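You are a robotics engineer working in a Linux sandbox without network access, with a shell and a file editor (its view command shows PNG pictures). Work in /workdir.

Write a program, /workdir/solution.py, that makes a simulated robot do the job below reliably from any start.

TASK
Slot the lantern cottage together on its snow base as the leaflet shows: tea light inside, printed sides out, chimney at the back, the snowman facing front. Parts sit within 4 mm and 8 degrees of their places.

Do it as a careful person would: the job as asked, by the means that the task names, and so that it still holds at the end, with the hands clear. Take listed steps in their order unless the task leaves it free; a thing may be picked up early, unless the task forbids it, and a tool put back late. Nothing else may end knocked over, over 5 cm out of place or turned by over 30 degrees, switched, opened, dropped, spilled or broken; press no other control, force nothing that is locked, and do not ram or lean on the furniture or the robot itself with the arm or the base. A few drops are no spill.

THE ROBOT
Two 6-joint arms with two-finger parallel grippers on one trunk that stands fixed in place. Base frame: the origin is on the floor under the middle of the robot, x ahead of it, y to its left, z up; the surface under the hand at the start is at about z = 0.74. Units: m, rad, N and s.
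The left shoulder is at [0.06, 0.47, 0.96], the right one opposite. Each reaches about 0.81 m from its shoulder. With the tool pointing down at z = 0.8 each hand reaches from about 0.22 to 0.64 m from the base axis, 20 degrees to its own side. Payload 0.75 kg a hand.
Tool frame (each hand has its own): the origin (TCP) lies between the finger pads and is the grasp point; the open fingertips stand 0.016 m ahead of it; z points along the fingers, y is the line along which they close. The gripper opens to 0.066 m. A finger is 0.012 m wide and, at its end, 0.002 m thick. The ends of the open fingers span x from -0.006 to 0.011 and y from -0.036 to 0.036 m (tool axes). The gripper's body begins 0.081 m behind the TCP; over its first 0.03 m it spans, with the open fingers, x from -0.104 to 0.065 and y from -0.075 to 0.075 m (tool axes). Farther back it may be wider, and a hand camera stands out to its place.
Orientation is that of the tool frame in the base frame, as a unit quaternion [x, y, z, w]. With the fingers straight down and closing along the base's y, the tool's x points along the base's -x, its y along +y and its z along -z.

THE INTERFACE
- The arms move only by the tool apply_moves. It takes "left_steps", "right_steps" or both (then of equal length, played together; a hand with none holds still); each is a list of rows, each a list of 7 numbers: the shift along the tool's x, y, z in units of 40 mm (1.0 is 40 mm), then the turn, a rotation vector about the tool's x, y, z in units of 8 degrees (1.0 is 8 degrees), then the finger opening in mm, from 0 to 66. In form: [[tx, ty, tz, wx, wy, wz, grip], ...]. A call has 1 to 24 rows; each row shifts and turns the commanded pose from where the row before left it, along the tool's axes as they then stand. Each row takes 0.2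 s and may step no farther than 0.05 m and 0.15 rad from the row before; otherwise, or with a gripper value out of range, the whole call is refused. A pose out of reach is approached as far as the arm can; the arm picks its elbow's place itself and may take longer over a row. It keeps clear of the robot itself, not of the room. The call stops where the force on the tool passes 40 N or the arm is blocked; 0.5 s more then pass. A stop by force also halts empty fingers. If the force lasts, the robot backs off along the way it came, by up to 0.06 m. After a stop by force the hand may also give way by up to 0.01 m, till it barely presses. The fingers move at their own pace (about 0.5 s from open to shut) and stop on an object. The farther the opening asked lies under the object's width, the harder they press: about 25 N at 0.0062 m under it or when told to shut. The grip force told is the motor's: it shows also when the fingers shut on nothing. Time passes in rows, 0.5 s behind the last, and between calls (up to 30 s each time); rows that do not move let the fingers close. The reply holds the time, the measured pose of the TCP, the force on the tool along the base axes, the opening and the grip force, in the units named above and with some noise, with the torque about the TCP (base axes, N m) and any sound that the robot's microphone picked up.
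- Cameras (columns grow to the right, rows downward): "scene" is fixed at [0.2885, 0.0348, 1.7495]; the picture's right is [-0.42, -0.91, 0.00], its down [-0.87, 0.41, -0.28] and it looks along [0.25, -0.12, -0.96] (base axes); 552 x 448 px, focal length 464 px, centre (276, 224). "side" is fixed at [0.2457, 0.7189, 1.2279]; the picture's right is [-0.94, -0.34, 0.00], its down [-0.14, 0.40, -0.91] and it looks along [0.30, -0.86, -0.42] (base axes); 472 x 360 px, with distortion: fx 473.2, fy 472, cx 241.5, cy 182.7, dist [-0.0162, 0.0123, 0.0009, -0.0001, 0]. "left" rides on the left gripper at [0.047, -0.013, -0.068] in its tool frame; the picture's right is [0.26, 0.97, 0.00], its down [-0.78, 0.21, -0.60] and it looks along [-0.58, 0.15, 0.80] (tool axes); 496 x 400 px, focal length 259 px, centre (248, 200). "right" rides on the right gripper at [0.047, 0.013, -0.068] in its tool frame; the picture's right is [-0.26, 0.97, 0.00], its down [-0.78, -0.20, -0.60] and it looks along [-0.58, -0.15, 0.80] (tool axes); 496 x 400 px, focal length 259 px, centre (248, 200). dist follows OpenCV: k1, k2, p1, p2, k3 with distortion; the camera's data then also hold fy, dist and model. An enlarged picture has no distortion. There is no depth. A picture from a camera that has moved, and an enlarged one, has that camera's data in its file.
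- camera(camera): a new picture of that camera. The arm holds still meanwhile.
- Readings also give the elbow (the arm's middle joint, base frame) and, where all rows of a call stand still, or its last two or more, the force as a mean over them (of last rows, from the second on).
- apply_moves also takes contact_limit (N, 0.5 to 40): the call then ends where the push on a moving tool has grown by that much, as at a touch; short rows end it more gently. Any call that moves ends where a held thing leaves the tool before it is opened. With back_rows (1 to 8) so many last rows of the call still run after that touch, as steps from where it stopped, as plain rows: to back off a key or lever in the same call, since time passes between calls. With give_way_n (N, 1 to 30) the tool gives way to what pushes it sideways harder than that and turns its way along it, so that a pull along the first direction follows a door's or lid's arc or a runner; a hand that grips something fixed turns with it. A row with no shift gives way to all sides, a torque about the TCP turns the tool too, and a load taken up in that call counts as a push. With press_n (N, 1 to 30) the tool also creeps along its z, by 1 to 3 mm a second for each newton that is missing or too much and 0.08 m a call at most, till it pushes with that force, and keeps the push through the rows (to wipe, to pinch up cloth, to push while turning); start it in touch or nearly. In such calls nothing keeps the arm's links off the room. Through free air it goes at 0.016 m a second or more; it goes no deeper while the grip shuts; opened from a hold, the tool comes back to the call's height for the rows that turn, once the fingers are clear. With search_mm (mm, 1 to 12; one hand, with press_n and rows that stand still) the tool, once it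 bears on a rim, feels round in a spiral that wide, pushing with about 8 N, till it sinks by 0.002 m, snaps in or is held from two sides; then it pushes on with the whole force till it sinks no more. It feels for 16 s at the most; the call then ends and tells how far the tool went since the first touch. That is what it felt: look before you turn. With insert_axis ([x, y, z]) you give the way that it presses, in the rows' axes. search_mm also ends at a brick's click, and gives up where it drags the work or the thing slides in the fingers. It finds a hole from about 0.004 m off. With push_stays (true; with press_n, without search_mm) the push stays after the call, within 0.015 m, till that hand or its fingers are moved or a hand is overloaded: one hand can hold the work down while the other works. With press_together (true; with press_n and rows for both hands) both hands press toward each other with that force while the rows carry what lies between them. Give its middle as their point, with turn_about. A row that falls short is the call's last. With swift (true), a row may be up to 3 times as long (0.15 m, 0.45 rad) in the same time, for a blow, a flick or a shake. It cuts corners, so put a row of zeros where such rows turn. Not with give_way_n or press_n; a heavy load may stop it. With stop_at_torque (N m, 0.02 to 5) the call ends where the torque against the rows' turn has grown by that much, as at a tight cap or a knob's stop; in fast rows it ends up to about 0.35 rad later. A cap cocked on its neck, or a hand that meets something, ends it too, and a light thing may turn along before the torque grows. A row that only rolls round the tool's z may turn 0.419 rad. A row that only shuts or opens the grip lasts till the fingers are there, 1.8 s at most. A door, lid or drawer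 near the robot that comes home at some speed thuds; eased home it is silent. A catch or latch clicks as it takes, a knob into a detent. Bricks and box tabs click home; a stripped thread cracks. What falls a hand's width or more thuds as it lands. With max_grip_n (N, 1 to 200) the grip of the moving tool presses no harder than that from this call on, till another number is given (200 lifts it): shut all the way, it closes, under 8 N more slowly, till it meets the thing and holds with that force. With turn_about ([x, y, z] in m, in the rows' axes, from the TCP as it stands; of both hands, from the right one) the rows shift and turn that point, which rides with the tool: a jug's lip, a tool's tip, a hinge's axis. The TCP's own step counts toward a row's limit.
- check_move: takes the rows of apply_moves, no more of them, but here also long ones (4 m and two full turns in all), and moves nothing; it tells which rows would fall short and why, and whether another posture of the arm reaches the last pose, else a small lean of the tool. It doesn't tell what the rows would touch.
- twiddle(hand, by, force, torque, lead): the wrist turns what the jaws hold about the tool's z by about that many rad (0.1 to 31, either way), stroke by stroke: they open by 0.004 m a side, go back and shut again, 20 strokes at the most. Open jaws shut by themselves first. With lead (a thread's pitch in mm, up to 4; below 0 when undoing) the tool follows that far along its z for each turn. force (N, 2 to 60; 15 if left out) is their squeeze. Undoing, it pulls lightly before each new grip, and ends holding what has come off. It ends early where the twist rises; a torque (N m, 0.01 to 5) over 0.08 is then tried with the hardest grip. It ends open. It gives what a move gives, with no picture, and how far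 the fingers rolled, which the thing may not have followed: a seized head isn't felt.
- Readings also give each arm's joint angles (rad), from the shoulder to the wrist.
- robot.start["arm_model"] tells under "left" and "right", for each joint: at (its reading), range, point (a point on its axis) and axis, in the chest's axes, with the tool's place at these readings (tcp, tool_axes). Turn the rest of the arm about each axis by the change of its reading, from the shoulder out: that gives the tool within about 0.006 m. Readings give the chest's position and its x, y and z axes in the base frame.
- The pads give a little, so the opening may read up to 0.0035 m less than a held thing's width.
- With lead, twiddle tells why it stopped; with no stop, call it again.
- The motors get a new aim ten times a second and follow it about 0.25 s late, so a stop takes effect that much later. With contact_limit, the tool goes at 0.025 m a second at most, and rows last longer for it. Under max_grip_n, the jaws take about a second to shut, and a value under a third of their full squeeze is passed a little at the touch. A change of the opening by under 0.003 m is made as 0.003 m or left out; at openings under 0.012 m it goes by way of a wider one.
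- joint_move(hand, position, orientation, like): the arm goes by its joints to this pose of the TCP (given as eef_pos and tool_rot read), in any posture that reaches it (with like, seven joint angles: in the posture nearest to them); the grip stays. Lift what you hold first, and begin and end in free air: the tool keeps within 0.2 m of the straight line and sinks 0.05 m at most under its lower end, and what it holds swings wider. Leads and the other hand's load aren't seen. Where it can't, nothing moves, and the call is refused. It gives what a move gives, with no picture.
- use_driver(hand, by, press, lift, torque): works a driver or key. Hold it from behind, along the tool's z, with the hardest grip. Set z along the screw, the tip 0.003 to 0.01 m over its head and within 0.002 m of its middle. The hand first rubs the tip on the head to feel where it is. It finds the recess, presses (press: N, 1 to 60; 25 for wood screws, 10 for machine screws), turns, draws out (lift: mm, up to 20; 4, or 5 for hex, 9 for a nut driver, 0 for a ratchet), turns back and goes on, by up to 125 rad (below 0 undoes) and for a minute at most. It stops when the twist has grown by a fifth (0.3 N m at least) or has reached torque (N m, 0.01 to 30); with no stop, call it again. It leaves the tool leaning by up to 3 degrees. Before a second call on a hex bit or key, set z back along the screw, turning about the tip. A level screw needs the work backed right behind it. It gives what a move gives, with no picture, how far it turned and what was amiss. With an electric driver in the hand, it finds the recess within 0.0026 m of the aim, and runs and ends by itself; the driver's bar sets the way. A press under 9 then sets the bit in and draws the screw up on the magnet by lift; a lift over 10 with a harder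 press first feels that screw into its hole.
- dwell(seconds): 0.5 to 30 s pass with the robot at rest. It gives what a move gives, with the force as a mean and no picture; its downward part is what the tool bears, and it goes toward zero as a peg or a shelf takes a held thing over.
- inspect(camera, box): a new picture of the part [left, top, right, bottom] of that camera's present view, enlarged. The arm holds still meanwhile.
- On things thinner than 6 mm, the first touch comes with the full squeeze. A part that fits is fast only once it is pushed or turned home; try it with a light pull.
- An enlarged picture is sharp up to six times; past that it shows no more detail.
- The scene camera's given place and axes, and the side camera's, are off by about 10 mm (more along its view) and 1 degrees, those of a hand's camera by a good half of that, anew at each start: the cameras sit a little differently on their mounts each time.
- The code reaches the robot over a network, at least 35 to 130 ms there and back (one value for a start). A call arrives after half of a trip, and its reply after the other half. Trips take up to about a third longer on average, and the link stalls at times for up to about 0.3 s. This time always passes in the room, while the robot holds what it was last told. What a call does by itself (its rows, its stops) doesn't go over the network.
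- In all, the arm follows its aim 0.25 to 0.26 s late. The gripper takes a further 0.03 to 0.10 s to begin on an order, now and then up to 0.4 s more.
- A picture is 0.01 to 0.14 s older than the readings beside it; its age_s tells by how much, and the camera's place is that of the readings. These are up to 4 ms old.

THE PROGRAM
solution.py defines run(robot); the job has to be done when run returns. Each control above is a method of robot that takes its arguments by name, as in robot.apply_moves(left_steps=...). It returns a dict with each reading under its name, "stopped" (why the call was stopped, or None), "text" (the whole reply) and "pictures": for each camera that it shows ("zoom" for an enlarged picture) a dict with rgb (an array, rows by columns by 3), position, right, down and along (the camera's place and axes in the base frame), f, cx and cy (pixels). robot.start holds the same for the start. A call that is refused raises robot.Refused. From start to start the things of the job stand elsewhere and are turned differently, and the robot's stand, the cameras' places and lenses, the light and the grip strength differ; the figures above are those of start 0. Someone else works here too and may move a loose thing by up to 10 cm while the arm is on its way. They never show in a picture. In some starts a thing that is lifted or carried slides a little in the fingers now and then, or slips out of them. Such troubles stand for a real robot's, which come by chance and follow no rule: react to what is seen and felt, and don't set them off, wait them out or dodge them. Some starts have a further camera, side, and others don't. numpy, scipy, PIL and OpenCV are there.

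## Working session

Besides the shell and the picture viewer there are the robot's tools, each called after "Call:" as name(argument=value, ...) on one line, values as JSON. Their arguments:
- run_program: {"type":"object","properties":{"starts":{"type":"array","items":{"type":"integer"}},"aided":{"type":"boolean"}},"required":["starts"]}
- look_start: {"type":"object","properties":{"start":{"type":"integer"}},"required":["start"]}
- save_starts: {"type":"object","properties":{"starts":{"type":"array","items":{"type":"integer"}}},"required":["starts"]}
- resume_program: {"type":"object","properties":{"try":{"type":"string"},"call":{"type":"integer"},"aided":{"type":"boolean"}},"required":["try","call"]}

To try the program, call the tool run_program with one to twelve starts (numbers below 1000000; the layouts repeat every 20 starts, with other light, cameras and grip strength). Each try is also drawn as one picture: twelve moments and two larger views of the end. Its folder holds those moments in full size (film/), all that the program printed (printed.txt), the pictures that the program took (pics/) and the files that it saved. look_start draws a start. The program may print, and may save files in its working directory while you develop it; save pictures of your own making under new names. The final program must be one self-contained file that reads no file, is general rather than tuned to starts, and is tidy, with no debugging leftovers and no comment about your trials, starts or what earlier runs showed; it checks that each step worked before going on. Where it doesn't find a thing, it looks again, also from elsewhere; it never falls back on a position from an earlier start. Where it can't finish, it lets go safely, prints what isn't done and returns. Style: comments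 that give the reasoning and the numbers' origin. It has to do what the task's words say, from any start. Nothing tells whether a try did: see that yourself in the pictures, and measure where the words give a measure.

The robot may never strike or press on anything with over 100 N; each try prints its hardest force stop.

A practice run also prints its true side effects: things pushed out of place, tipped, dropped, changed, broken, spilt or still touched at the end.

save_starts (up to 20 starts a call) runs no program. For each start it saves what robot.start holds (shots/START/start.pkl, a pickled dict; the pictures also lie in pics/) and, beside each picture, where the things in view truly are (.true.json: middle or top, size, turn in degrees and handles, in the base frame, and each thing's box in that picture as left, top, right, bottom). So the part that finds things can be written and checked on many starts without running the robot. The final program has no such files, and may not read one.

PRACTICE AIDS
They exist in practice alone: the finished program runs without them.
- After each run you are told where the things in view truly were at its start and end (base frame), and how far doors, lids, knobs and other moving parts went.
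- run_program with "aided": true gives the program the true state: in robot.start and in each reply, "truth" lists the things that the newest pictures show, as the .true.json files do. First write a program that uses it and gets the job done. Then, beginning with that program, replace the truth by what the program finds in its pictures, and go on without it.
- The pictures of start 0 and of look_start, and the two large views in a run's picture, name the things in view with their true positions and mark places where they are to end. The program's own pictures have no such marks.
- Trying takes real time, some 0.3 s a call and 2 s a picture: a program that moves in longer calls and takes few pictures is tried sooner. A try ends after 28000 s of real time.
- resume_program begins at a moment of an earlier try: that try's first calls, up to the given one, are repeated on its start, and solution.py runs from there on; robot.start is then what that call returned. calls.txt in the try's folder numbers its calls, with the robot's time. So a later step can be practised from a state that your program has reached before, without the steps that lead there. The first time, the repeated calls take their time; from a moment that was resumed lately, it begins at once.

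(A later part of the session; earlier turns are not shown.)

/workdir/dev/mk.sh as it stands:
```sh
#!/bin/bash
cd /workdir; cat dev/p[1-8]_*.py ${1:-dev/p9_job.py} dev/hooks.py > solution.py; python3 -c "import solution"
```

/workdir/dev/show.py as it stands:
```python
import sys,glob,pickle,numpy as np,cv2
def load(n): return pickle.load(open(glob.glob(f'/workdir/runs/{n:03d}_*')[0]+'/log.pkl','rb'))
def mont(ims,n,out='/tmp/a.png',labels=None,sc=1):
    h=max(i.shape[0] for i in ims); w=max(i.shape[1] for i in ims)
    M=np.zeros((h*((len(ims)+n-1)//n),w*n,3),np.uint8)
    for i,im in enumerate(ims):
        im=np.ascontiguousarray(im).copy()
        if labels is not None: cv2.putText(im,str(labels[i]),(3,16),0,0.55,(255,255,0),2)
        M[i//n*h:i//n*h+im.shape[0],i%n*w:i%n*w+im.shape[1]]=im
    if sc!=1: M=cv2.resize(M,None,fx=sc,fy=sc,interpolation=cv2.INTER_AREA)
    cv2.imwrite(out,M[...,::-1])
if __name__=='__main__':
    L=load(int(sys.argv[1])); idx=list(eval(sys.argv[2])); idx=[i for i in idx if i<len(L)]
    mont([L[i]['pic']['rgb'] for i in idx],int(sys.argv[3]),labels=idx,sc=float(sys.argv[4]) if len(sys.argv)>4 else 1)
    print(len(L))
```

View /tmp/b.png

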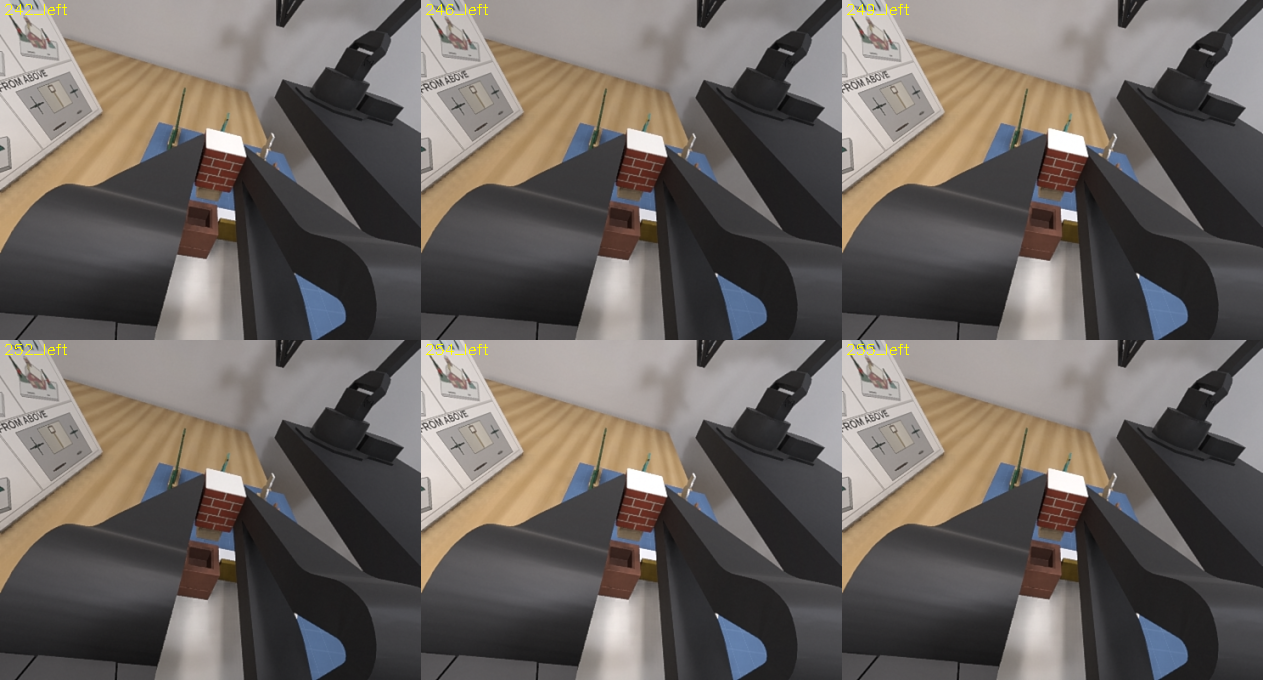

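View /tmp/a.png

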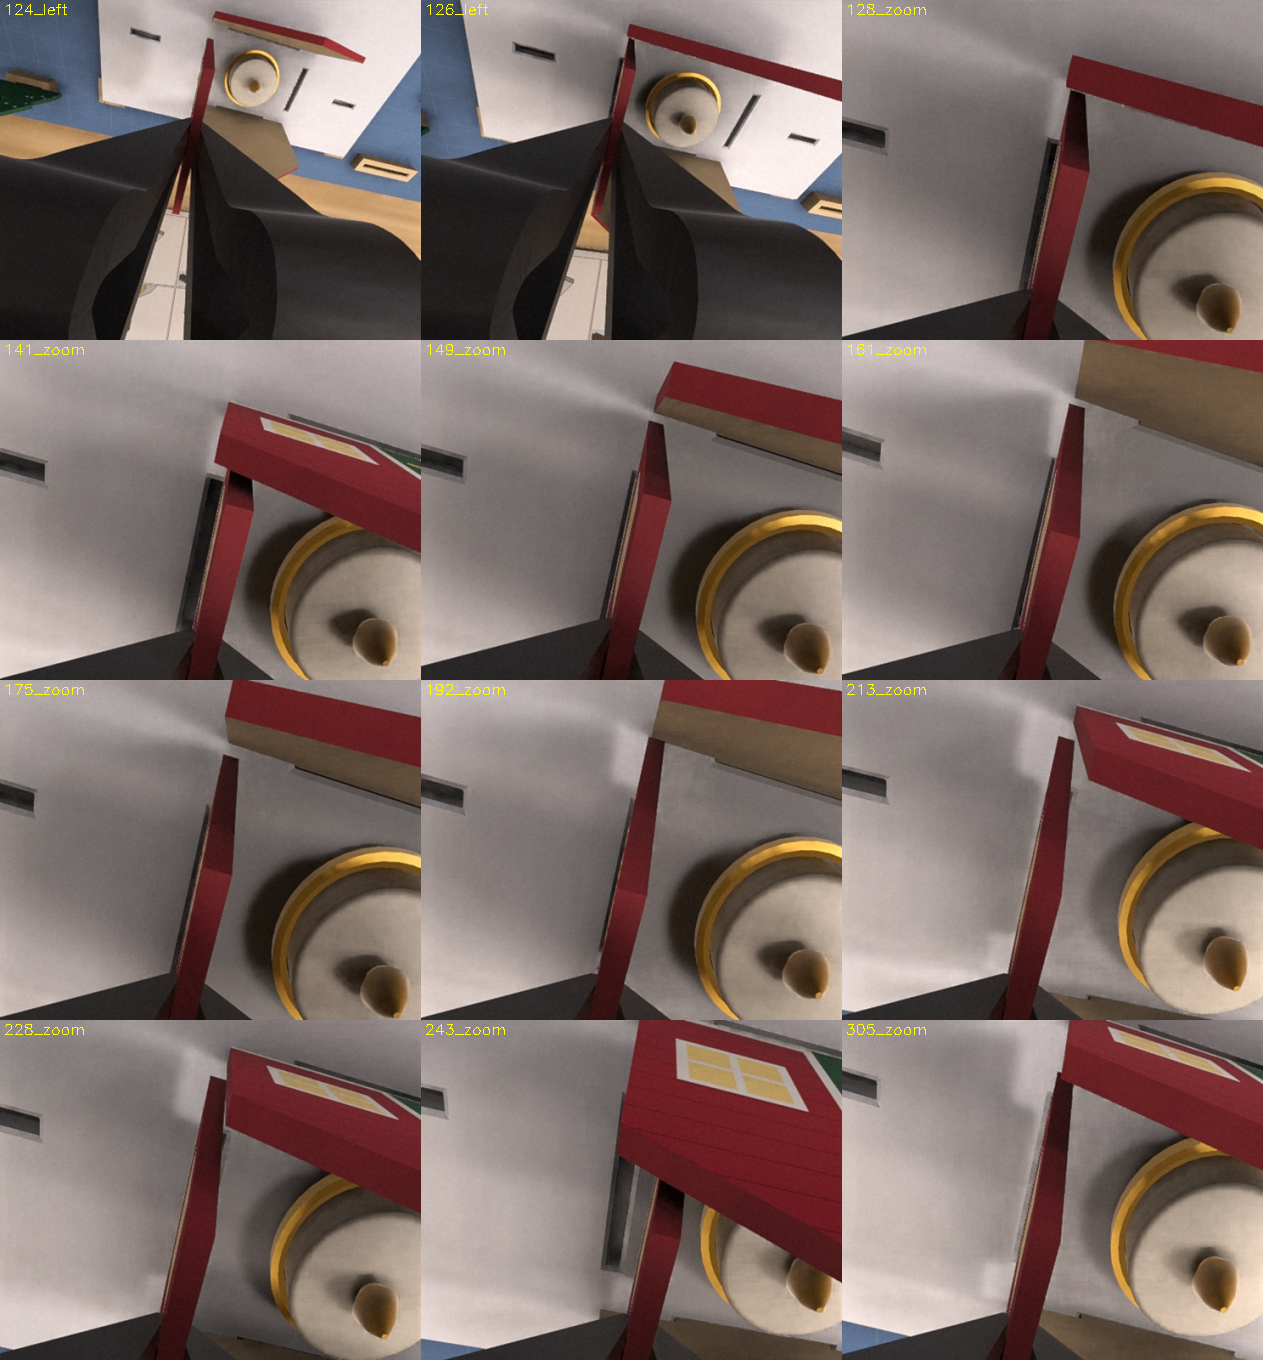

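```bash
cd /workdir && bash dev/mk.sh
```

```text
(no output)
```

Call:
run_program(starts=[1004,1002,1009], aided=true)

```text
start 1004: the program ran to its end; ended at 753 s after 439 calls; force stops 0; side effects: none; picture: runs/037_start1004/film.png
truly, at the start (base frame, m): back gable middle [0.55, 0.245, 0.807], turned -90.0 degrees; door gable middle [0.55, 0.14, 0.807], turned -90.0 degrees; side wall middle [0.47, 0.245, 0.788], turned -90.0 degrees; side wall middle [0.47, 0.15, 0.788], turned -90.0 degrees; tall fir foot middle [0.55, -0.225, 0.786], turned -90.0 degrees; tall fir top middle [0.55, -0.32, 0.801], turned -90.0 degrees; short fir foot middle [0.47, -0.225, 0.78], turned -90.0 degrees; short fir top middle [0.47, -0.32, 0.791], turned -90.0 degrees; picket fence middle [0.38, -0.23, 0.774], turned -90.0 degrees; snowman middle [0.38, -0.32, 0.783], turned -90.0 degrees; battery tea light middle [0.365, 0.125, 0.767], turned 90.0 degrees; snowy roof middle [0.322, 0.227, 0.775], turned -30.0 degrees; chimney middle [0.345, -0.11, 0.768], turned -90.0 degrees; snow base middle [0.47, -0.04, 0.759], turned -90.0 degrees; blue project board middle [0.45, -0.04, 0.751], turned -90.0 degrees; leaflet middle [0.729, 0.04, 0.873], turned -86.0 degrees
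truly, at the end (base frame, m): back gable middle [0.517, -0.038, 0.809], turned 91.0 degrees; door gable middle [0.455, -0.04, 0.809], turned -89.0 degrees; side wall middle [0.486, 0.001, 0.79], turned -180.0 degrees; side wall middle [0.486, -0.08, 0.79], turned 0.0 degrees; tall fir foot middle [0.485, 0.049, 0.788], turned -90.0 degrees; tall fir top middle [0.485, 0.049, 0.812], turned 0.0 degrees; short fir foot middle [0.477, -0.128, 0.782], turned -89.0 degrees; short fir top middle [0.477, -0.127, 0.802], turned 1.0 degrees; picket fence middle [0.405, 0.021, 0.776], turned -90.0 degrees; snowman middle [0.41, -0.094, 0.785], turned -89.0 degrees; battery tea light middle [0.487, -0.04, 0.781], turned 110.0 degrees; snowy roof middle [0.485, -0.039, 0.849], turned -89.0 degrees; chimney middle [0.509, -0.039, 0.885], turned -89.0 degrees; folded red t-shirt middle [0.445, 0.655, 0.771], turned -89.0 degrees; folded red t-shirt middle [0.455, 0.66, 0.75], turned -91.0 degrees
c439 PRINT The cottage is built.
{'apply_moves': 2230, 'camera': 149, 'inspect': 47} placed 13 real 2614 cpu 183 sim 752 calls 439 pics 129

start 1002: the program ran to its end; ended at 492 s after 242 calls; force stops 0; side effects: none; picture: runs/037_start1002/film.png
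truly, at the start (base frame, m): back gable middle [0.55, 0.195, 0.807], turned -90.0 degrees; door gable middle [0.55, 0.09, 0.807], turned -90.0 degrees; side wall middle [0.47, 0.195, 0.788], turned -90.0 degrees; side wall middle [0.47, 0.1, 0.788], turned -90.0 degrees; tall fir foot middle [0.55, -0.275, 0.786], turned -90.0 degrees; tall fir top middle [0.55, -0.37, 0.801], turned -90.0 degrees; short fir foot middle [0.47, -0.275, 0.78], turned -90.0 degrees; short fir top middle [0.47, -0.37, 0.791], turned -90.0 degrees; picket fence middle [0.38, -0.28, 0.774], turned -90.0 degrees; snowman middle [0.38, -0.37, 0.783], turned -90.0 degrees; battery tea light middle [0.365, 0.075, 0.767], turned 90.0 degrees; snowy roof middle [0.37, 0.18, 0.78], turned -90.0 degrees; chimney middle [0.29, -0.15, 0.754], turned 92.0 degrees; snow base middle [0.47, -0.09, 0.759], turned -90.0 degrees; blue project board middle [0.45, -0.09, 0.751], turned -90.0 degrees; leaflet middle [0.73, -0.04, 0.873], turned -95.0 degrees
truly, at the end (base frame, m): back gable middle [0.514, -0.087, 0.809], turned 89.0 degrees; door gable middle [0.45, -0.086, 0.809], turned -91.0 degrees; side wall middle [0.482, -0.049, 0.791], turned 179.0 degrees; side wall middle [0.482, -0.125, 0.791], turned -1.0 degrees; tall fir foot middle [0.535, -0.272, 0.786], turned -90.0 degrees; tall fir top middle [0.534, -0.367, 0.801], turned -90.0 degrees; short fir foot middle [0.455, -0.271, 0.78], turned -91.0 degrees; short fir top middle [0.454, -0.366, 0.791], turned -91.0 degrees; picket fence middle [0.365, -0.275, 0.774], turned -91.0 degrees; snowman middle [0.364, -0.365, 0.783], turned -91.0 degrees; battery tea light middle [0.482, -0.087, 0.781], turned 76.0 degrees; snowy roof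 middle [0.483, -0.087, 0.849], turned -91.0 degrees; chimney middle [0.491, 0.085, 0.758], turned 8.0 degrees; blue project board middle [0.437, -0.086, 0.751], turned -91.0 degrees; snow base middle [0.457, -0.087, 0.759], turned -91.0 degrees
he chimney doesn't get to its place; c218 PRINT chimney: no hand can put the chimney on the board; c219 PRINT chimney: no hand can put the chimney on the board; c220 PRINT the chimney doesn't get to its place; c220 PRINT chimney: no hand can put the chimney on the board; c221 PRINT chimney: no hand can put the chimney on the board; c222 PRINT Giving up: the chimney doesn't get to its place; c222 PRINT chimney: no hand can put the chimney on the board; c223 PRINT chimney: no hand can put the chimney on the board; c224 PRINT While winding up: the chimney doesn't get to its place; c242 PRINT Not in place: roof, chimney, tall fir foot, short fir foot, tall fir top, short fir top, snowman, fence.
{'apply_moves': 1210, 'camera': 187, 'inspect': 18} placed 5 real 1566 cpu 144 sim 492 calls 242 pics 74

start 1009: the program ran to its end; ended at 351 s after 219 calls; force stops 1, the hardest at 40 N; side effects: lc roof is still touched; picture: runs/037_start1009/film.png
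truly, at the start (base frame, m): back gable middle [0.55, 0.245, 0.807], turned -90.0 degrees; door gable middle [0.55, 0.14, 0.807], turned -90.0 degrees; side wall middle [0.47, 0.245, 0.788], turned -90.0 degrees; side wall middle [0.47, 0.15, 0.788], turned -90.0 degrees; tall fir foot middle [0.55, -0.225, 0.786], turned -90.0 degrees; tall fir top middle [0.55, -0.32, 0.801], turned -90.0 degrees; short fir foot middle [0.47, -0.225, 0.78], turned -90.0 degrees; short fir top middle [0.47, -0.32, 0.791], turned -90.0 degrees; picket fence middle [0.38, -0.23, 0.774], turned -90.0 degrees; snowman middle [0.38, -0.32, 0.783], turned -90.0 degrees; battery tea light middle [0.392, 0.129, 0.767], turned 154.0 degrees; snowy roof middle [0.37, 0.23, 0.78], turned -90.0 degrees; chimney middle [0.343, -0.137, 0.764], turned 144.0 degrees; snow base middle [0.47, -0.04, 0.759], turned -90.0 degrees; blue project board middle [0.45, -0.04, 0.751], turned -90.0 degrees; leaflet middle [0.724, -0.03, 0.873], turned -89.0 degrees
truly, at the end (base frame, m): back gable middle [0.34, 0.376, 0.807], turned -80.0 degrees; door gable middle [0.458, 0.235, 0.747], turned -91.0 degrees; side wall middle [0.265, 0.362, 0.788], turned -80.0 degrees; side wall middle [0.279, 0.268, 0.789], turned -80.0 degrees; tall fir foot middle [0.428, -0.086, 0.786], turned -80.0 degrees; tall fir top middle [0.445, -0.179, 0.801], turned -80.0 degrees; short fir foot middle [0.349, -0.1, 0.78], turned -80.0 degrees; short fir top middle [0.366, -0.193, 0.791], turned -80.0 degrees; picket fence middle [0.262, -0.121, 0.774], turned -80.0 degrees; snowman middle [0.278, -0.209, 0.783], turned -80.0 degrees; battery tea light middle [0.342, 0.086, 0.785], turned 168.0 degrees; snowy roof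 middle [0.214, 0.333, 0.78], turned -89.0 degrees; chimney middle [0.209, -0.036, 0.764], turned 154.0 degrees; snow base middle [0.317, 0.079, 0.763], turned -80.0 degrees; blue project board middle [0.296, 0.078, 0.751], turned -80.0 degrees
TROUBLE the left hand didn't get there; c211 PRINT the left hand didn't get there; c212 regfail 63; c213 regfail 64; c214 regfail 65; c214 PRINT door gable: the board isn't seen where it should be; c216 recover TROUBLE the left hand didn't get there; c216 PRINT While winding up: the left hand didn't get there; c217 travel TROUBLE the left hand didn't get there; c217 PRINT While winding up: the left hand didn't get there; c218 travel TROUBLE the left hand didn't get there; c218 PRINT While winding up: the left hand didn't get there; c219 PRINT Not in place: door gable, back gable, right wall, left wall, roof, chimney, tall fir foot, short fir foot, tall fir top, short fir top, snowman, fence.
{'apply_moves': 1187, 'camera': 139, 'inspect': 27} placed 1 real 1455 cpu 97 sim 351 calls 219 pics 66
```

```bash
cd /workdir; sed -n 1,125p runs/037_start1009/trace.txt | cut -c1-175
```

```text
  locate_board c0 [460. -40. 750.   0.   0.   0.]
  travel c1 l to [-167.  200.  250.] err [-0.5 -0.1  2.5 -0.7 -0.4  0.2] t4
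  set_grip c2 l 66 -> 66.0
  set_grip c4 l 36 -> 36.0
  set_grip c6 l 12 -> 12.0
  calibrate c7 True [ 41.   -3.2 -65.4]
  #0 c8 l z1.0 ok 0.91/217 dh [11.  -4.3  0.6 -1.4 -3.5  2.9]
  #1 c8 search roof True [-100.3  270.5   30. ] [-0.0, 0.0, 1.0] 0
  #2 c8 search tea light True [-77.4 169.3  16.5] [-0.0, 0.0, 1.0] -1
  travel c9 r to [-177.  -90.  250.] err [-0.3 -1.5  1.2 -0.1 -0.3 -0.1] t24
  set_grip c10 r 66 -> 66.0
  set_grip c12 r 36 -> 36.0
  set_grip c14 r 12 -> 12.0
  calibrate c15 True [ 46.6  12.7 -66.2]
  #3 c16 r z1.0 ok 0.83/362 dh [-2.2  6.3 -2.8 -0.3 -0.8 -2.9]
  #4 c17 search chimney True [-127.3  -97.2   14.5] [-0.0, 0.0, 1.0] 54
slide c17 t28 [397.4  91.6 750.7  -0.    0.2  -0.5]
  travel c18 r to [ -90. -280.   95.] err [ 1.2  2.1  2.6  0.3 -0.2 -0.2] t40
  #5 c19 r z1.0 ok 0.93/429 dh [ 4.6  2.4 -0.4 -0.7  0.2 -0.2]
  travel c20 l to [ -0.  331.   87.1] err [-1.2 -1.6 -0.3 -0.5  0.3 -0.4] t45
  #6 c21 l z1.0 ok 0.84/374 dh [4.8 2.4 0.1 0.3 1.4 0.4]
  #7 c30 l z1.0 ok 0.83/367 dh [-0.1 -0.6  0.  -0.   0.  -0. ]
  #8 c31 r z1.0 ok 0.93/462 dh [ 0.2 -0.1 -0.8 -0.1 -0.2  0. ]
  slide c31 board [396.7  87.5 748.6   0.    0.1  -0.9]
grasp c31 t61 tea light lean 0
  travel c32 l to [-77.4 169.3  68. ] err [ 5.9 -2.3  3.3 -0.3 -1.1 -0.1] t74
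  #9 c33 l z1.0 ok 0.94/423 dh [ 1.5 -1.5  1.  -0.   0.1 -0.2] | tea light 0.95/58 [-0.7 -0.5  0.1 -0.  -0.  -1.2]
  set_grip c35 l 0 -> 33.8
  #10 c37 l z1.0 ok 0.94/263 dh [ 0.1  0.2 -0.1  0.1  0.1  0.1] | tea light 0.91/58 [ 0.   0.2  0.9 -1.   0.   0. ]
seat c37 t81 tea light [24.8  0.1 14.5]
  travel c38 l to [24.9 -0.5 52.4] err [ 1.2  1.7  0.4  0.5 -0.1 -0.1] t85
  #11 c39 l z1.0 ok 0.96/279 dh [ 0.  -1.3  0.5 -0.1 -0.2  0.1] | tea light 0.86/42 [-0.   0.1 -0.  -0.4  0.   0. ]
  #12 c41 l z1.0 ok 0.97/282 dh [ 0.3 -0.  -0.1 -0.1 -0.   0. ] | tea light 0.84/37 [0.  0.1 0.1 0.2 0.  0. ]
  settle c43 True [-1.3 -0.  -1.5] [ 0.5 -0.2  1.5]
  sink c44 7.0 -> [25.4 -0.9 14.9] F [-6.2  7.4  3.9]
let_go c44 t92 err [-0.5  0.9 -0.4 -0.2 -0.5 -0.3]
  set_grip c46 l 48 -> 47.9
  #13 c48 l z1.0 ok 0.94/401 dh [ 0.2 -0.3 -0.1  0.1  0.   0.1] | tea light 0.91/29 [ 0.3 -0.9  0.2 -0.6 -0.3 -0.1]
  sits c48 tea light True [-0.3  0.7 -0.2  0.5  0.5  0.1]
grasp c48 t96 door gable lean 0
  travel c49 l to [ 80. 192. 137.] err [ 2.  -0.8  2.1 -0.8 -0.2  0.1] t100
  #14 c50 l z1.0 ok 0.90/327 dh [-0.4  0.1 -0.8 -0.  -0.  -0. ] | door gable 0.79/41 [ 0.  -0.   0.   0.  -0.1  0. ]
  set_grip c52 l 0 -> 1.8
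  #15 c54 l z1.0 ok 0.98/196 dh [-0.1  0.1 -0.2  0.1 -0.  -0. ] | door gable 0.87/55 [ 0.5  0.   0.3 -0.  -0.3  0.3]
seat c54 t106 door gable [-6.4  0.1 14.5]
  travel c55 l to [ -6.4  11.8 116.1] err [ 2.4 -0.1  4.1  0.1 -0.3  0.1] t111
  #16 c56 l z1.0 ok 0.98/174 dh [ 0.2  0.3  0.9 -0.   0.   0.1] | door gable 0.92/58 [ 0.2 -0.1  0.3 -0.  -0.1  0.1]
  #17 c58 l z1.0 ok 0.95/161 dh [ 0.2 -0.1  0.1  0.   0.  -0. ]
  #18 c59 l z2.5 ok 0.86/126 dh [ 0.1 -0.   0.1 -0.   0.  -0. ] | door gable 0.82/117 [ 0.2  0.6  5.1 -0.1 -0.2  0.3]
  settle c61 True [ 0.1 -1.1  0.2] [ 0.3 -0.1 -1.4]
  sink c62 9.0 -> [-5.5  0.1 12. ] F [-5.8  7.9  5.7]
  sink c63 8.0 -> [-2.3  0.  11.4] F [-7.1 10.1 14.2]
feel_depth c64 t121 [-11.    0.8  74.2]
  settle c65 True [ 0.6 -0.9  0.7]
  sink c66 9.0 -> [-10.1  -0.8  19.2] F [-6.2  6.   8.8]
  feel_depth c66 [-11.1   1.   78.8]
  #19 c68 l z1.0 ok 0.96/175 dh [-0.   0.1 -0.1 -0.   0.   0. ]
  #20 c69 l z2.5 ok 0.79/112 dh [ 0.1  0.1 -0.  -0.   0.  -0. ] | door gable 0.73/153 [-0.2 -0.3  5.7 -0.5  0.1  0.1]
  settle c72 True [-0.8 -0.  -1.3] [ 0.1 -0.4 -2.2] [-0.2 -0.9  0.1]
  sink c73 9.0 -> [-4.4  0.  13. ] F [-5.6  6.7  8.1]
  sink c74 3.0 -> [-3.6  0.  13. ] F [-6.8  8.7 10.3]
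  #21 c76 l z1.0 ok 0.94/147 dh [-0.1 -0.  -0.2 -0.  -0.   0. ]
  #22 c77 l z2.5 ok 0.70/104 dh [0.1 0.7 1.5 0.1 0.  0. ] | door gable 0.91/194 [ 0.1 -0.1  2.2 -0.2 -0.2 -0.2]
  settle c80 True [-1.7 -2.1 -3.8] [-1.4  0.9 -0.4] [ 0.1 -0.1  1.6]
  sink c81 9.0 -> [-4.5  0.9 14.7] F [-4.4  8.3 11.4]
  #23 c83 l z1.0 ok 0.98/159 dh [-0.3 -0.1 -0.5 -0.  -0.   0. ]
  #24 c84 l z2.5 ok 0.68/113 dh [-0.   0.6  1.2  0.   0.   0. ] | door gable 0.86/124 [ 0.4 -0.1 -1.6  0.  -0.3 -0.2]
  settle c90 False [-0.4 -0.9 -2.8] [-1.8 -0.7 -2.5] [-2.7 -1.2 -0.6] [-2.1 -1.4 -0.2] [-1.  -1.5  1.6] [-0.8 -1.4  1.7]
  sink c91 9.0 -> [-4.5  0.5 12.4] F [-5.9  9.9 10. ]
  sink c92 3.0 -> [-3.5  0.3 12.3] F [-6.3  9.9 13.4]
  #25 c94 l z1.0 ok 0.95/164 dh [-0.2 -0.3 -0.6  0.  -0.   0. ]
  #26 c95 l z2.5 ok 0.70/128 dh [0.  0.6 1.2 0.  0.  0. ] | door gable 0.94/91 [ 0.1 -0.3 -1.2 -0.3 -0.1 -0.2]
  settle c99 True [ 1.2 -1.  -1.5] [-1.9  0.1 -0.2] [-1.4 -0.4 -0.3] [-0.9 -0.8 -0.6]
  sink c100 9.0 -> [-5.   0.  11.6] F [-2.5  5.2  5.1]
  sink c101 7.6 -> [-2.2 -0.2 10.8] F [-6.8  9.7 14.1]
  #27 c103 l z1.0 ok 0.95/164 dh [ 0.1 -0.4 -0.5  0.  -0.   0. ]
  #28 c104 l z2.5 ok 0.74/137 dh [ 0.1  0.6  0.3  0.  -0.  -0. ] | door gable 0.87/83 [-0.2 -0.1  0.1 -0.1  0.1  0. ]
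  settle c106 True [ 0.9 -1.4 -1.6] [-0.9  0.  -1.3]
  sink c107 9.0 -> [-3.7 -0.4 18.2] F [-3.5  6.8 14.4]
  #29 c109 l z1.0 ok 0.95/163 dh [ 0.1 -0.3 -0.5  0.   0.   0. ]
  #30 c110 l z2.5 ok 0.69/123 dh [ 0.1 -0.  -0.1  0.   0.  -0. ] | door gable 0.75/106 [-0.6  0.6  3.9  0.2  0.4  0.3]
  settle c116 False [-1.4 -0.8 -4.6] [-2.3 -0.6 -4.7] [-2.3  0.1 -4.7] [-2.1  0.7 -4.6] [-2.1  1.4 -4.4] [-2.2  1.9 -4.3]
  sink c117 9.0 -> [-2.1 -0.6 21. ] F [-4.2  5.7 20.4]
  #31 c119 l z1.0 ok 0.93/173 dh [ 0.  -0.2 -0.3  0.   0.   0. ]
  #32 c120 l z2.5 ok 0.76/151 dh [ 0.1  0.6  1.7  0.1  0.  -0. ] | door gable 0.74/152 [-0.1  2.1  5.7  0.9  0.  -0.2]
  settle c126 False [-4.6 -1.8 -8.9] [-2.6  0.2 -6.1] [-2.9  0.3 -5.6] [-3.4  0.1 -5. ] [-2.6 -0.1 -4.6] [-3.3 -0.5 -3.9]
  sink c127 9.0 -> [-1.2 -1.4 20.9] F [-3.2  9.5 22.4]
*** seat TROUBLE the door gable doesn't go in
*** PRINT door gable: the door gable doesn't go in
recover c128 t197 door gable lost=False
  #33 c131 l z1.0 ok 0.51/109 dh [ 0.1 -0.3 -0.5  0.1 -0.   0.1] | door gable 0.91/51 [ 0.4  0.9 -2.4  1.2 -0.5 -0.6]
  #34 c134 l z1.0 ok 0.74/159 dh [ 0.5 -0.3 -0.5  0.   0.  -0.1] | door gable 0.75/45 [-0.5  0.2  0.6  0.2  0.5  0.6]
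seat c134 t205 door gable [-5.8 -0.1 14.6]
  travel c135 l to [ -5.3   9.9 102.2] err [ 0.4 -3.9 10.  -1.  -0.4  0.1] t208
  #35 c136 l z1.0 ok 0.73/135 dh [ 0.6 -0.2 -0.5 -0.   0.1 -0.2] | door gable 0.81/48 [-0.1  0.  -0.4  0.2  0.1  0. ]
  #36 c138 l z1.0 ok 0.71/125 dh [ 0.1  0.  -0.   0.  -0.  -0. ]
  #37 c139 l z2.5 ok 0.62/104 dh [ 0.2  0.8  0.3 -0.1 -0.   0. ] | door gable 0.32/30 [-0.2 -0.4  7.7 -1.4  0.   0.3]
  settle c145 False [ -9.1   2.5 -20.4] [ -6.2   2.6 -20.2] [ -5.2   2.9 -20.3] [ -4.4   2.9 -20.2] [ -3.7   3.  -20.2] [ -1.6   3.  -20.2]
*** STOPPED stopped in row 3 (left hand): the force on the tool passed its limit at 40 N (the readings are from after the stop); the commanded pose is now the measured one
*** sink TROUBLE the move was stopped: stopped in row 3 (left hand): the force on the tool passed its limit at 40 N (the readings are from after the stop); the commanded pose 
*** PRINT door gable: the move was stopped: stopped in row 3 (left hand): the force on the tool passed its limit at 40 N (the readings are from after the stop); the commanded 
recover c146 t220 door gable lost=False
  #38 c149 l z1.0 ok 0.76/148 dh [ 0.  -0.2 -0.4  0.  -0.   0. ] | door gable 0.70/45 [-0.   0.  -0.6  0.1 -0.  -0. ]
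  #39 c150 l z1.0 ok 0.76/155 dh [-0.1  0.1 -0.6 -0.  -0.   0. ] | door gable 0.73/46 [ 0.  -0.  -0.6  0.1  0.   0. ]
seat c150 t223 door gable [-4.8 -1.2 14.6]
  travel c151 l to [-4.2  8.3 96.2] err [ 0.9 -3.2 10.  -1.  -0.5 -0.3] t228
  #40 c152 l z1.0 ok 0.74/130 dh [-0.  -0.1  0.3 -0.   0.   0. ] | door gable 0.68/43 [-0.  -0.1 -0.2  0.2  0.1 -0. ]
*** seat TROUBLE the left hand didn't get there
*** PRINT door gable: the left hand didn't get there
recover c153 t230 door gable lost=False
  #41 c156 l z1.0 ok 0.72/158 dh [-0.1  0.1  0.1  0.  -0.   0. ] | door gable 0.77/48 [-0.  -1.2 -0.2 -0.7 -0.   0. ]
  #42 c157 l z1.0 ok 0.75/157 dh [-0.1  0.1 -0.3 -0.  -0.   0. ] | door gable 0.77/48 [ 0.  -0.1 -0.3 -0.1 -0.  -0. ]
seat c157 t233 door gable [-4.5 -1.4 14.6]
  travel c158 l to [-4.   8.8 97.1] err [ 1.3 -1.4  8.3 -0.9 -0.5 -0.6] t237
  #43 c159 l z1.0 ok 0.77/130 dh [ 0.2 -0.2  0.2  0.   0.   0. ] | door gable 0.63/39 [-0.  -0.1  1.1 -0.5  0.1  0.1]
*** seat TROUBLE the left hand didn't get there
*** PRINT door gable: the left hand didn't get there
recover c160 t240 door gable lost=False
  #44 c163 l z1.0 ok 0.76/162 dh [ 0.   0.1 -0.4  0.  -0.   0. ] | door gable 0.73/45 [-0.  -1.  -0.2 -0.7 -0.1  0. ]
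  #45 c164 l z1.0 ok 0.74/151 dh [-0.2  0.2 -0.3 -0.  -0.1  0. ] | door gable 0.77/47 [ 0.  -0.1 -0.5 -0.2 -0.  -0. ]
seat c164 t243 door gable [-4.4 -1.6 14.6]
  travel c165 l to [-4.   8.3 96.9] err [ 2.5 -1.6  8.8 -0.6 -0.7  0. ] t246
  #46 c166 l z1.0 ok 0.78/124 dh [ 0.2 -0.4  0.4  0.   0.   0. ] | door gable 0.68/43 [-0.  -0.   0.9 -0.3  0.1  0.1]
*** seat TROUBLE the left hand didn't get there
*** PRINT door gable: the left hand didn't get there
```

View /workdir/runs/037_start1009/film.png

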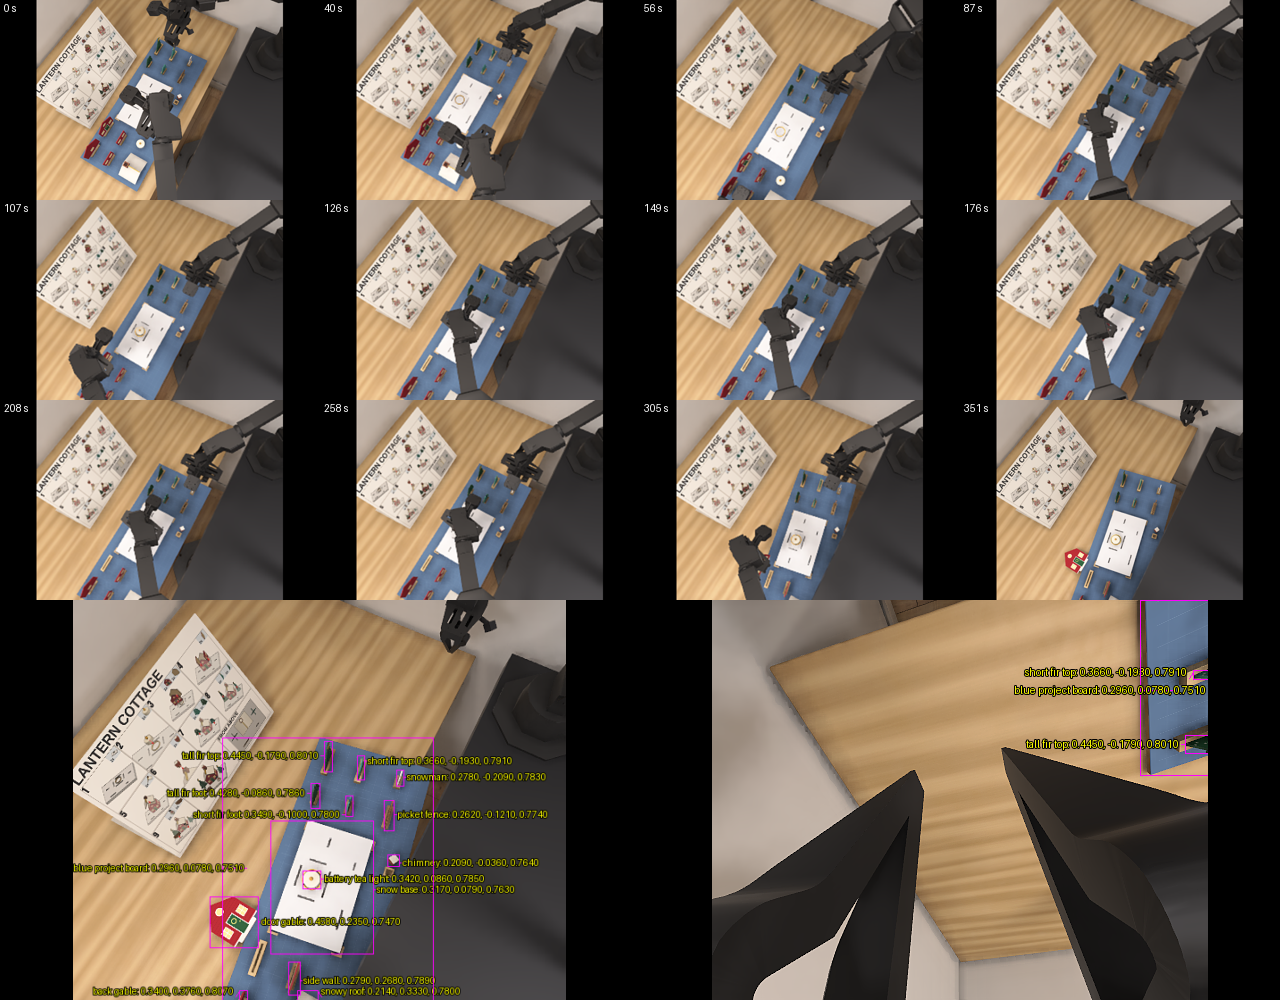

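```bash
cd /workdir && cat dev/ov.py; cat dev/dv.py; python3 dev/ov.py 037_start1009 "[16,18,20,22]" 2 1.3
```

```text
import sys,glob,pickle; sys.path.insert(0,'/workdir/dev')
from show import mont
d=sorted(glob.glob('/workdir/runs/'+sys.argv[1]+'*'))[0]; L=pickle.load(open(d+'/log.pkl','rb')); idx=[i for i in eval(sys.argv[2]) if i<len(L)]
raw=len(sys.argv)>5
mont([L[i]['pic']['rgb'] if raw else L[i]['overlay'] for i in idx],int(sys.argv[3]),labels=idx,sc=float(sys.argv[4]) if len(sys.argv)>4 else 1)
import sys,glob,pickle,time,os
D='/workdir/dev/'; sys.path.insert(0,D)
for f in sorted(glob.glob(D+'p[1-9]_*.py')): exec(compile(open(f).read(),f,'exec'))
from show import load,mont
np.set_printoptions(precision=2,suppress=True,linewidth=170)
def campose(p):
    return squared_up(frame(np.c_[p['right'],p['down'],p['along']],np.array(p['position'])*1000))
def overlay(pic,bodies,fit=None,up=1):
    im=cv2.resize(pic.rgb,None,fx=up,fy=up,interpolation=cv2.INTER_CUBIC)
    if fit is None:
        for b,place,way,step in pic.marks(bodies):
            for u in pic.traced(b,place,way)[1]:
                u=np.rint((u+.5)*up-.5).astype(int); im[u[1],u[0]]=(255,0,255) if up==1 else (255,255,0)
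    else:
        for m in fit.matches:
            if m[0] is pic:
                uv=pic.traced(*m[1:4])[1]; miss=fit.misses(*m[:5])[2]
                for u,e,s in zip(uv,miss,m[5]):
                    cv2.circle(im,tuple(np.rint((u+.5)*up-.5).astype(int)),1,(0,255,0) if abs(e)<1.5 and s>.25 else (255,0,255),-1)
    return im
def synth(pic,bodies):
    ids,o,p,c=pic.draw(bodies); return c[ids].clip(0,255).astype('u1')
def rectify(pic,P,a0,a1,b0,b1,sc=6,grid=10,gain=1.0,shape=None):
    """plane: P's y (to the left) and z (up), at P's x=0"""
    a,b=np.meshgrid(np.arange(a1,a0,-1/sc),np.arange(b1,b0,-1/sc))
    uv=pic.project(apply(P,np.stack([0*a,a,b],-1))).astype('f4')
    im=cv2.remap(pic.rgb,uv,None,cv2.INTER_CUBIC)
    im=(255*(im/255.)**(1/gain)).astype('u1')
    o=im.copy()
    for k in range(int(np.ceil(a0/grid))*grid,int(a1)+1,grid):
        x=int(round((a1-k)*sc)); cv2.line(o,(x,0),(x,9999),(255,255,255)); cv2.putText(im,str(k),(x+1,im.shape[0]-3),0,.35,(255,255,0))
    for k in range(int(np.ceil(b0/grid))*grid,int(b1)+1,grid):
        y=int(round((b1-k)*sc)); cv2.line(o,(0,y),(9999,y),(255,255,255)); cv2.putText(im,str(k),(0,y-1),0,.35,(255,255,0))
    im=cv2.addWeighted(im,.75,o,.25,0)
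    if shape is not None:
        for e in shape.edges():
            if (e[:,0]<0).all(): cv2.line(im,*[tuple(np.rint(np.array([(a1-p[1])*sc,(b1-p[2])*sc])*8).astype(int)) for p in e],(255,0,255),1,cv2.LINE_AA,3)
    return im
def views(L,B):
    """group pictures by camera pose"""
    cams={}; pics=[]
    for e in L:
        p=e['pic']; key=(e['cam'],e['r']['t'] if e['cam'] in('left','right') else 0)
        if key not in cams:
            cams[key]=Node(inverse(B)@campose(p),name=e['cam']); cams[key].read=cams[key].pose.copy(); cams[key].r=e['r']; cams[key].pics=[]
        pics.append(Picture(p,cams[key])); cams[key].pics.append(pics[-1])
    return list(cams.values()),pics
BASES={0:(570,-40),1:(420,-40),2:(470,-90),3:(520,-40),7:(520,-140),10:(470,-140),13:(520,-40),18:(520,-40),14:(470,-90),16:(470,-90),15:(520,-90),17:(570,-40),19:(420,-90)}
def base_of(i): return BASES.get(i%20,(470,-40))
class _R:
    def __init__(s,i): s.start=pickle.load(open(f'/workdir/shots/{i%20}/start.pkl','rb'))
def loadlog(prefix): return pickle.load(open(sorted(glob.glob('/workdir/runs/'+prefix+'*'))[0]+'/log.pkl','rb'))
def rebuild(e,layout,key='state'):
    import copy
    rig=Rig(_R(layout),np.eye(4)); sc=Scene(rig); st=e[key]
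    rig.reckoner.__dict__.update(copy.deepcopy(st['reck'])); sc.base.pose=st['base'].copy()
    for a in rig.arms:
        d=st['arms'][a.side]; a.joints=d['joints'].copy(); a.hand.pose=d['hand'].copy(); a.camera.pose=d['mount'].copy(); a.opening=d['opening']; a.aim=d.get("aim"); a.sag=d.get("sag"); a.grip=d.get("grip")
        for sg,t in zip((1,-1),a.tips): t.pose=shift(y=sg*a.opening/2)
    for n,(pose,par,known,placed,*spread) in st["parts"].items():
        p=sc.parts[n]; p.pose=pose.copy(); p.parent={None:None,'left hand':rig.left.hand,'right hand':rig.right.hand}[par]; p.known=known; p.placed=placed; p.spread=spread[0] if spread else p.spread
    arm=rig.arms[e['side']=='right']
    return sc,arm,Picture(e['pic'],arm.camera)
def truth_of(e,key):
    return [t for t in (e['truth'] or []) if key in t['name']]
```

View /tmp/a.png

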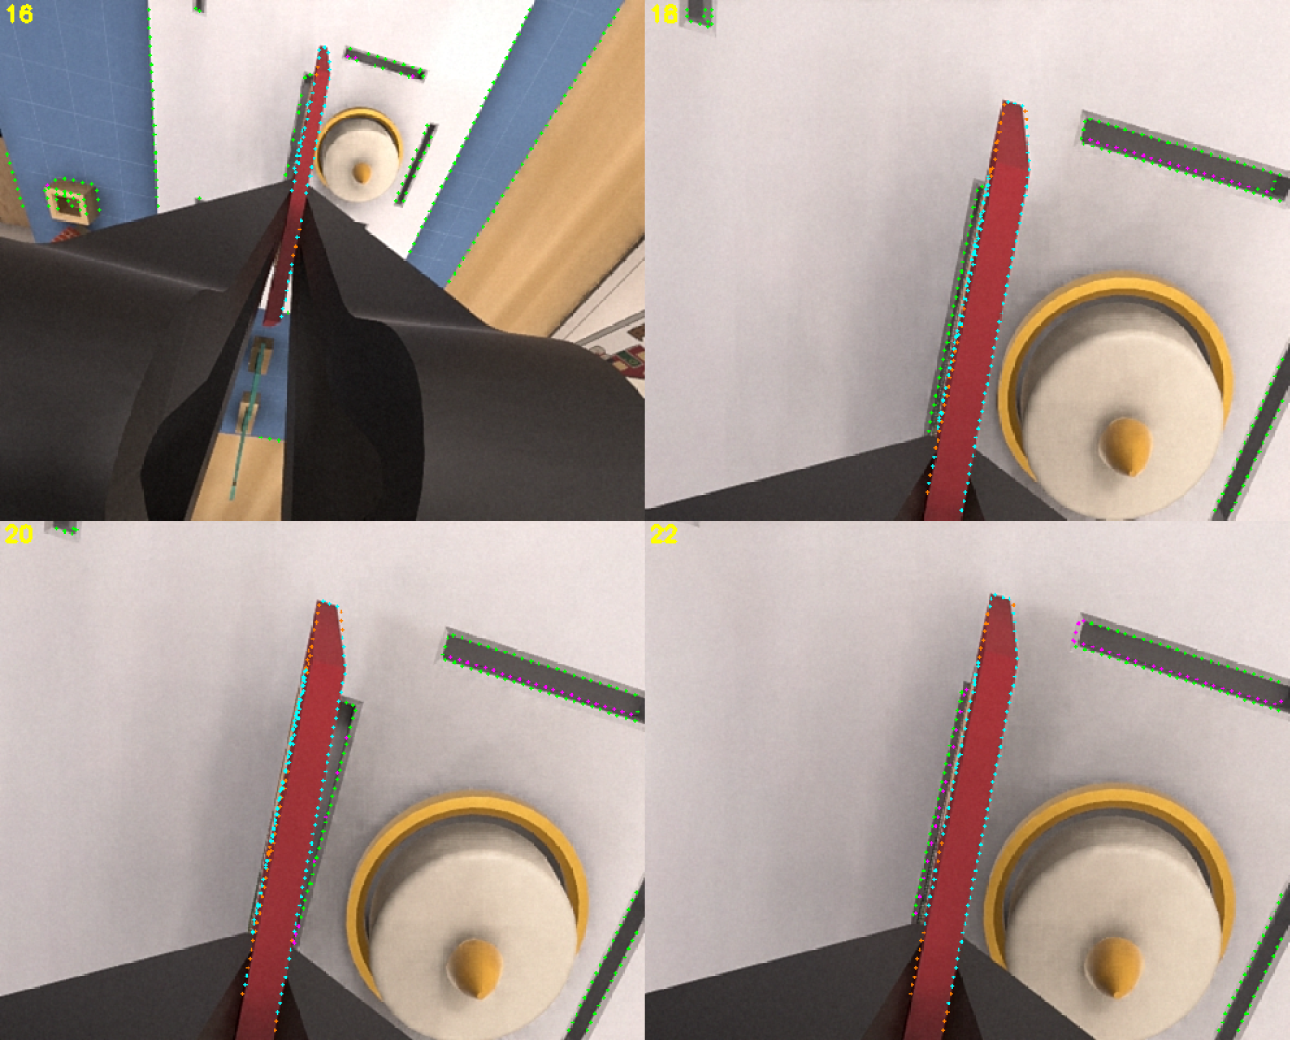

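```bash
cd /workdir && cat dev/depths.py; cat dev/held.py; cat dev/seats.py; grep -h calibrate runs/03[3-7]*/trace.txt | awk '{print $3,$4,$5,$6,$7}' | paste - - | column -t | head -50
```

```text
import re,sys,glob,numpy as np,collections
np.set_printoptions(precision=1,suppress=True,linewidth=220)
V=lambda s:[np.array(x.split(),float) for x in re.findall(r'\[([-\d. e+]+)\]',s)]
ok=collections.defaultdict(list); bad=collections.defaultdict(list)
for f in sorted(glob.glob('/workdir/runs/'+sys.argv[1]+'*/trace.txt')):
    name=None; last=None
    for l in open(f):
        if l.startswith('seat'): name=re.match(r'seat c\d+ t\d+ ([a-z ]+) ',l)[1]; last=None
        elif l.startswith(('grasp','recover')): name=None
        elif name and l.startswith(('  sink','  dip')): last=V(l)[0][2]
        elif name and l.startswith('  #') and last is not None: bad[name].append(last); last=None
        elif name and l.startswith('let_go'):
            if last is not None: ok[name].append(last)
            name=None
for n in ok: print(n,'ok',np.sort(ok[n]),'\n      stalls',np.sort(bad[n]))
exec(open('/workdir/dev/dv.py').read())
import re
np.set_printoptions(precision=1,suppress=True,linewidth=220)
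run=sys.argv[1]; pat=sys.argv[2]; lay=int(run.split('start')[1]); L=loadlog(run+'/../'+run if 0 else run) if 0 else pickle.load(open(f'/workdir/runs/{run}/log.pkl','rb'))
cur={}; out={}
for i,e in enumerate(L):
    m=e.get('measure')
    if not m or not re.search(pat,m['part']): continue
    n=m['part']
    if not e['state']['parts'][n][1]: cur.pop(n,None); continue
    sc,arm,pic=rebuild(e,lay,'after'); p=sc.parts[n]; old=p.pose.copy(); fresh=n not in cur
    if fresh: cur[n]=e['state']['parts'][n][0].copy(); out.setdefault(n,[]).append('\n   '); first=cur[n].copy()
    p.pose=cur[n]; H=Hands(sc); p.knocked=len(m['guesses'])>2
    sc.examine=lambda arm,part,guesses,spread,point=None,zoom=1: R.append(sc.measure(pic,arm,part,guesses,spread)) or R[-1]
    R=[]; arm.opening=2
    try: H.check_hold(arm,p,None,fresh)
    except Lost: pass
    cur[n]=p.pose.copy(); f=lambda P:apply(P,p.lead)-apply(first,p.lead)
    out[n].append(f"#{i}{'z' if pic.f>300 else ''} {R[0][0]:.2f} {f(p.pose)}" + (f" old{f(old)}" if len(sys.argv)>3 else ''))
print(run)
for n,v in out.items(): print('  ',n[:10],' '.join(v).replace('\n    ','',1).replace('[ ','[').replace('  ',' '))
import re,sys,glob,numpy as np
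np.set_printoptions(precision=1,suppress=True,linewidth=200)
V=lambda s:[np.array(x.split(),float) for x in re.findall(r'\[([-\d. e+]+)\]',s)]
for f in sorted(glob.glob('/workdir/runs/'+sys.argv[1]+'*/trace.txt')):
    cur=None; out=[]
    for l in open(f):
        if l.startswith('seat'):
            name=re.match(r'seat c\d+ t\d+ ([a-z ]+) ',l)[1]; cur=dict(name=name,place=V(l)[0],tries=[]); out.append(cur)
        elif l.startswith(('let_go','grasp','recover')): cur=None
        elif cur and l.startswith('  settle'): cur['tries'].append(dict(n=len(V(l)),miss=V(l)[-1],s=[]))
        elif cur and l.startswith(('  sink','  dip')) and cur['tries']: cur['tries'][-1]['s'].append(V(l)[0])
    print(f.split('/')[-2],' '.join(f"{c['name'].replace(' fir ','')[:6].replace(' ','')}:"+''.join(str(t['n']) for t in c['tries']) for c in out))
    if len(sys.argv)>2:
        for c in out:
            if re.search(sys.argv[2],c['name']):
                for t in c['tries'][:4]: print('    ',c['name'][:5],'at',-t['miss'],'->',*[s-[*c['place'][:2],0] for s in t['s']])bash: column: command not found
```

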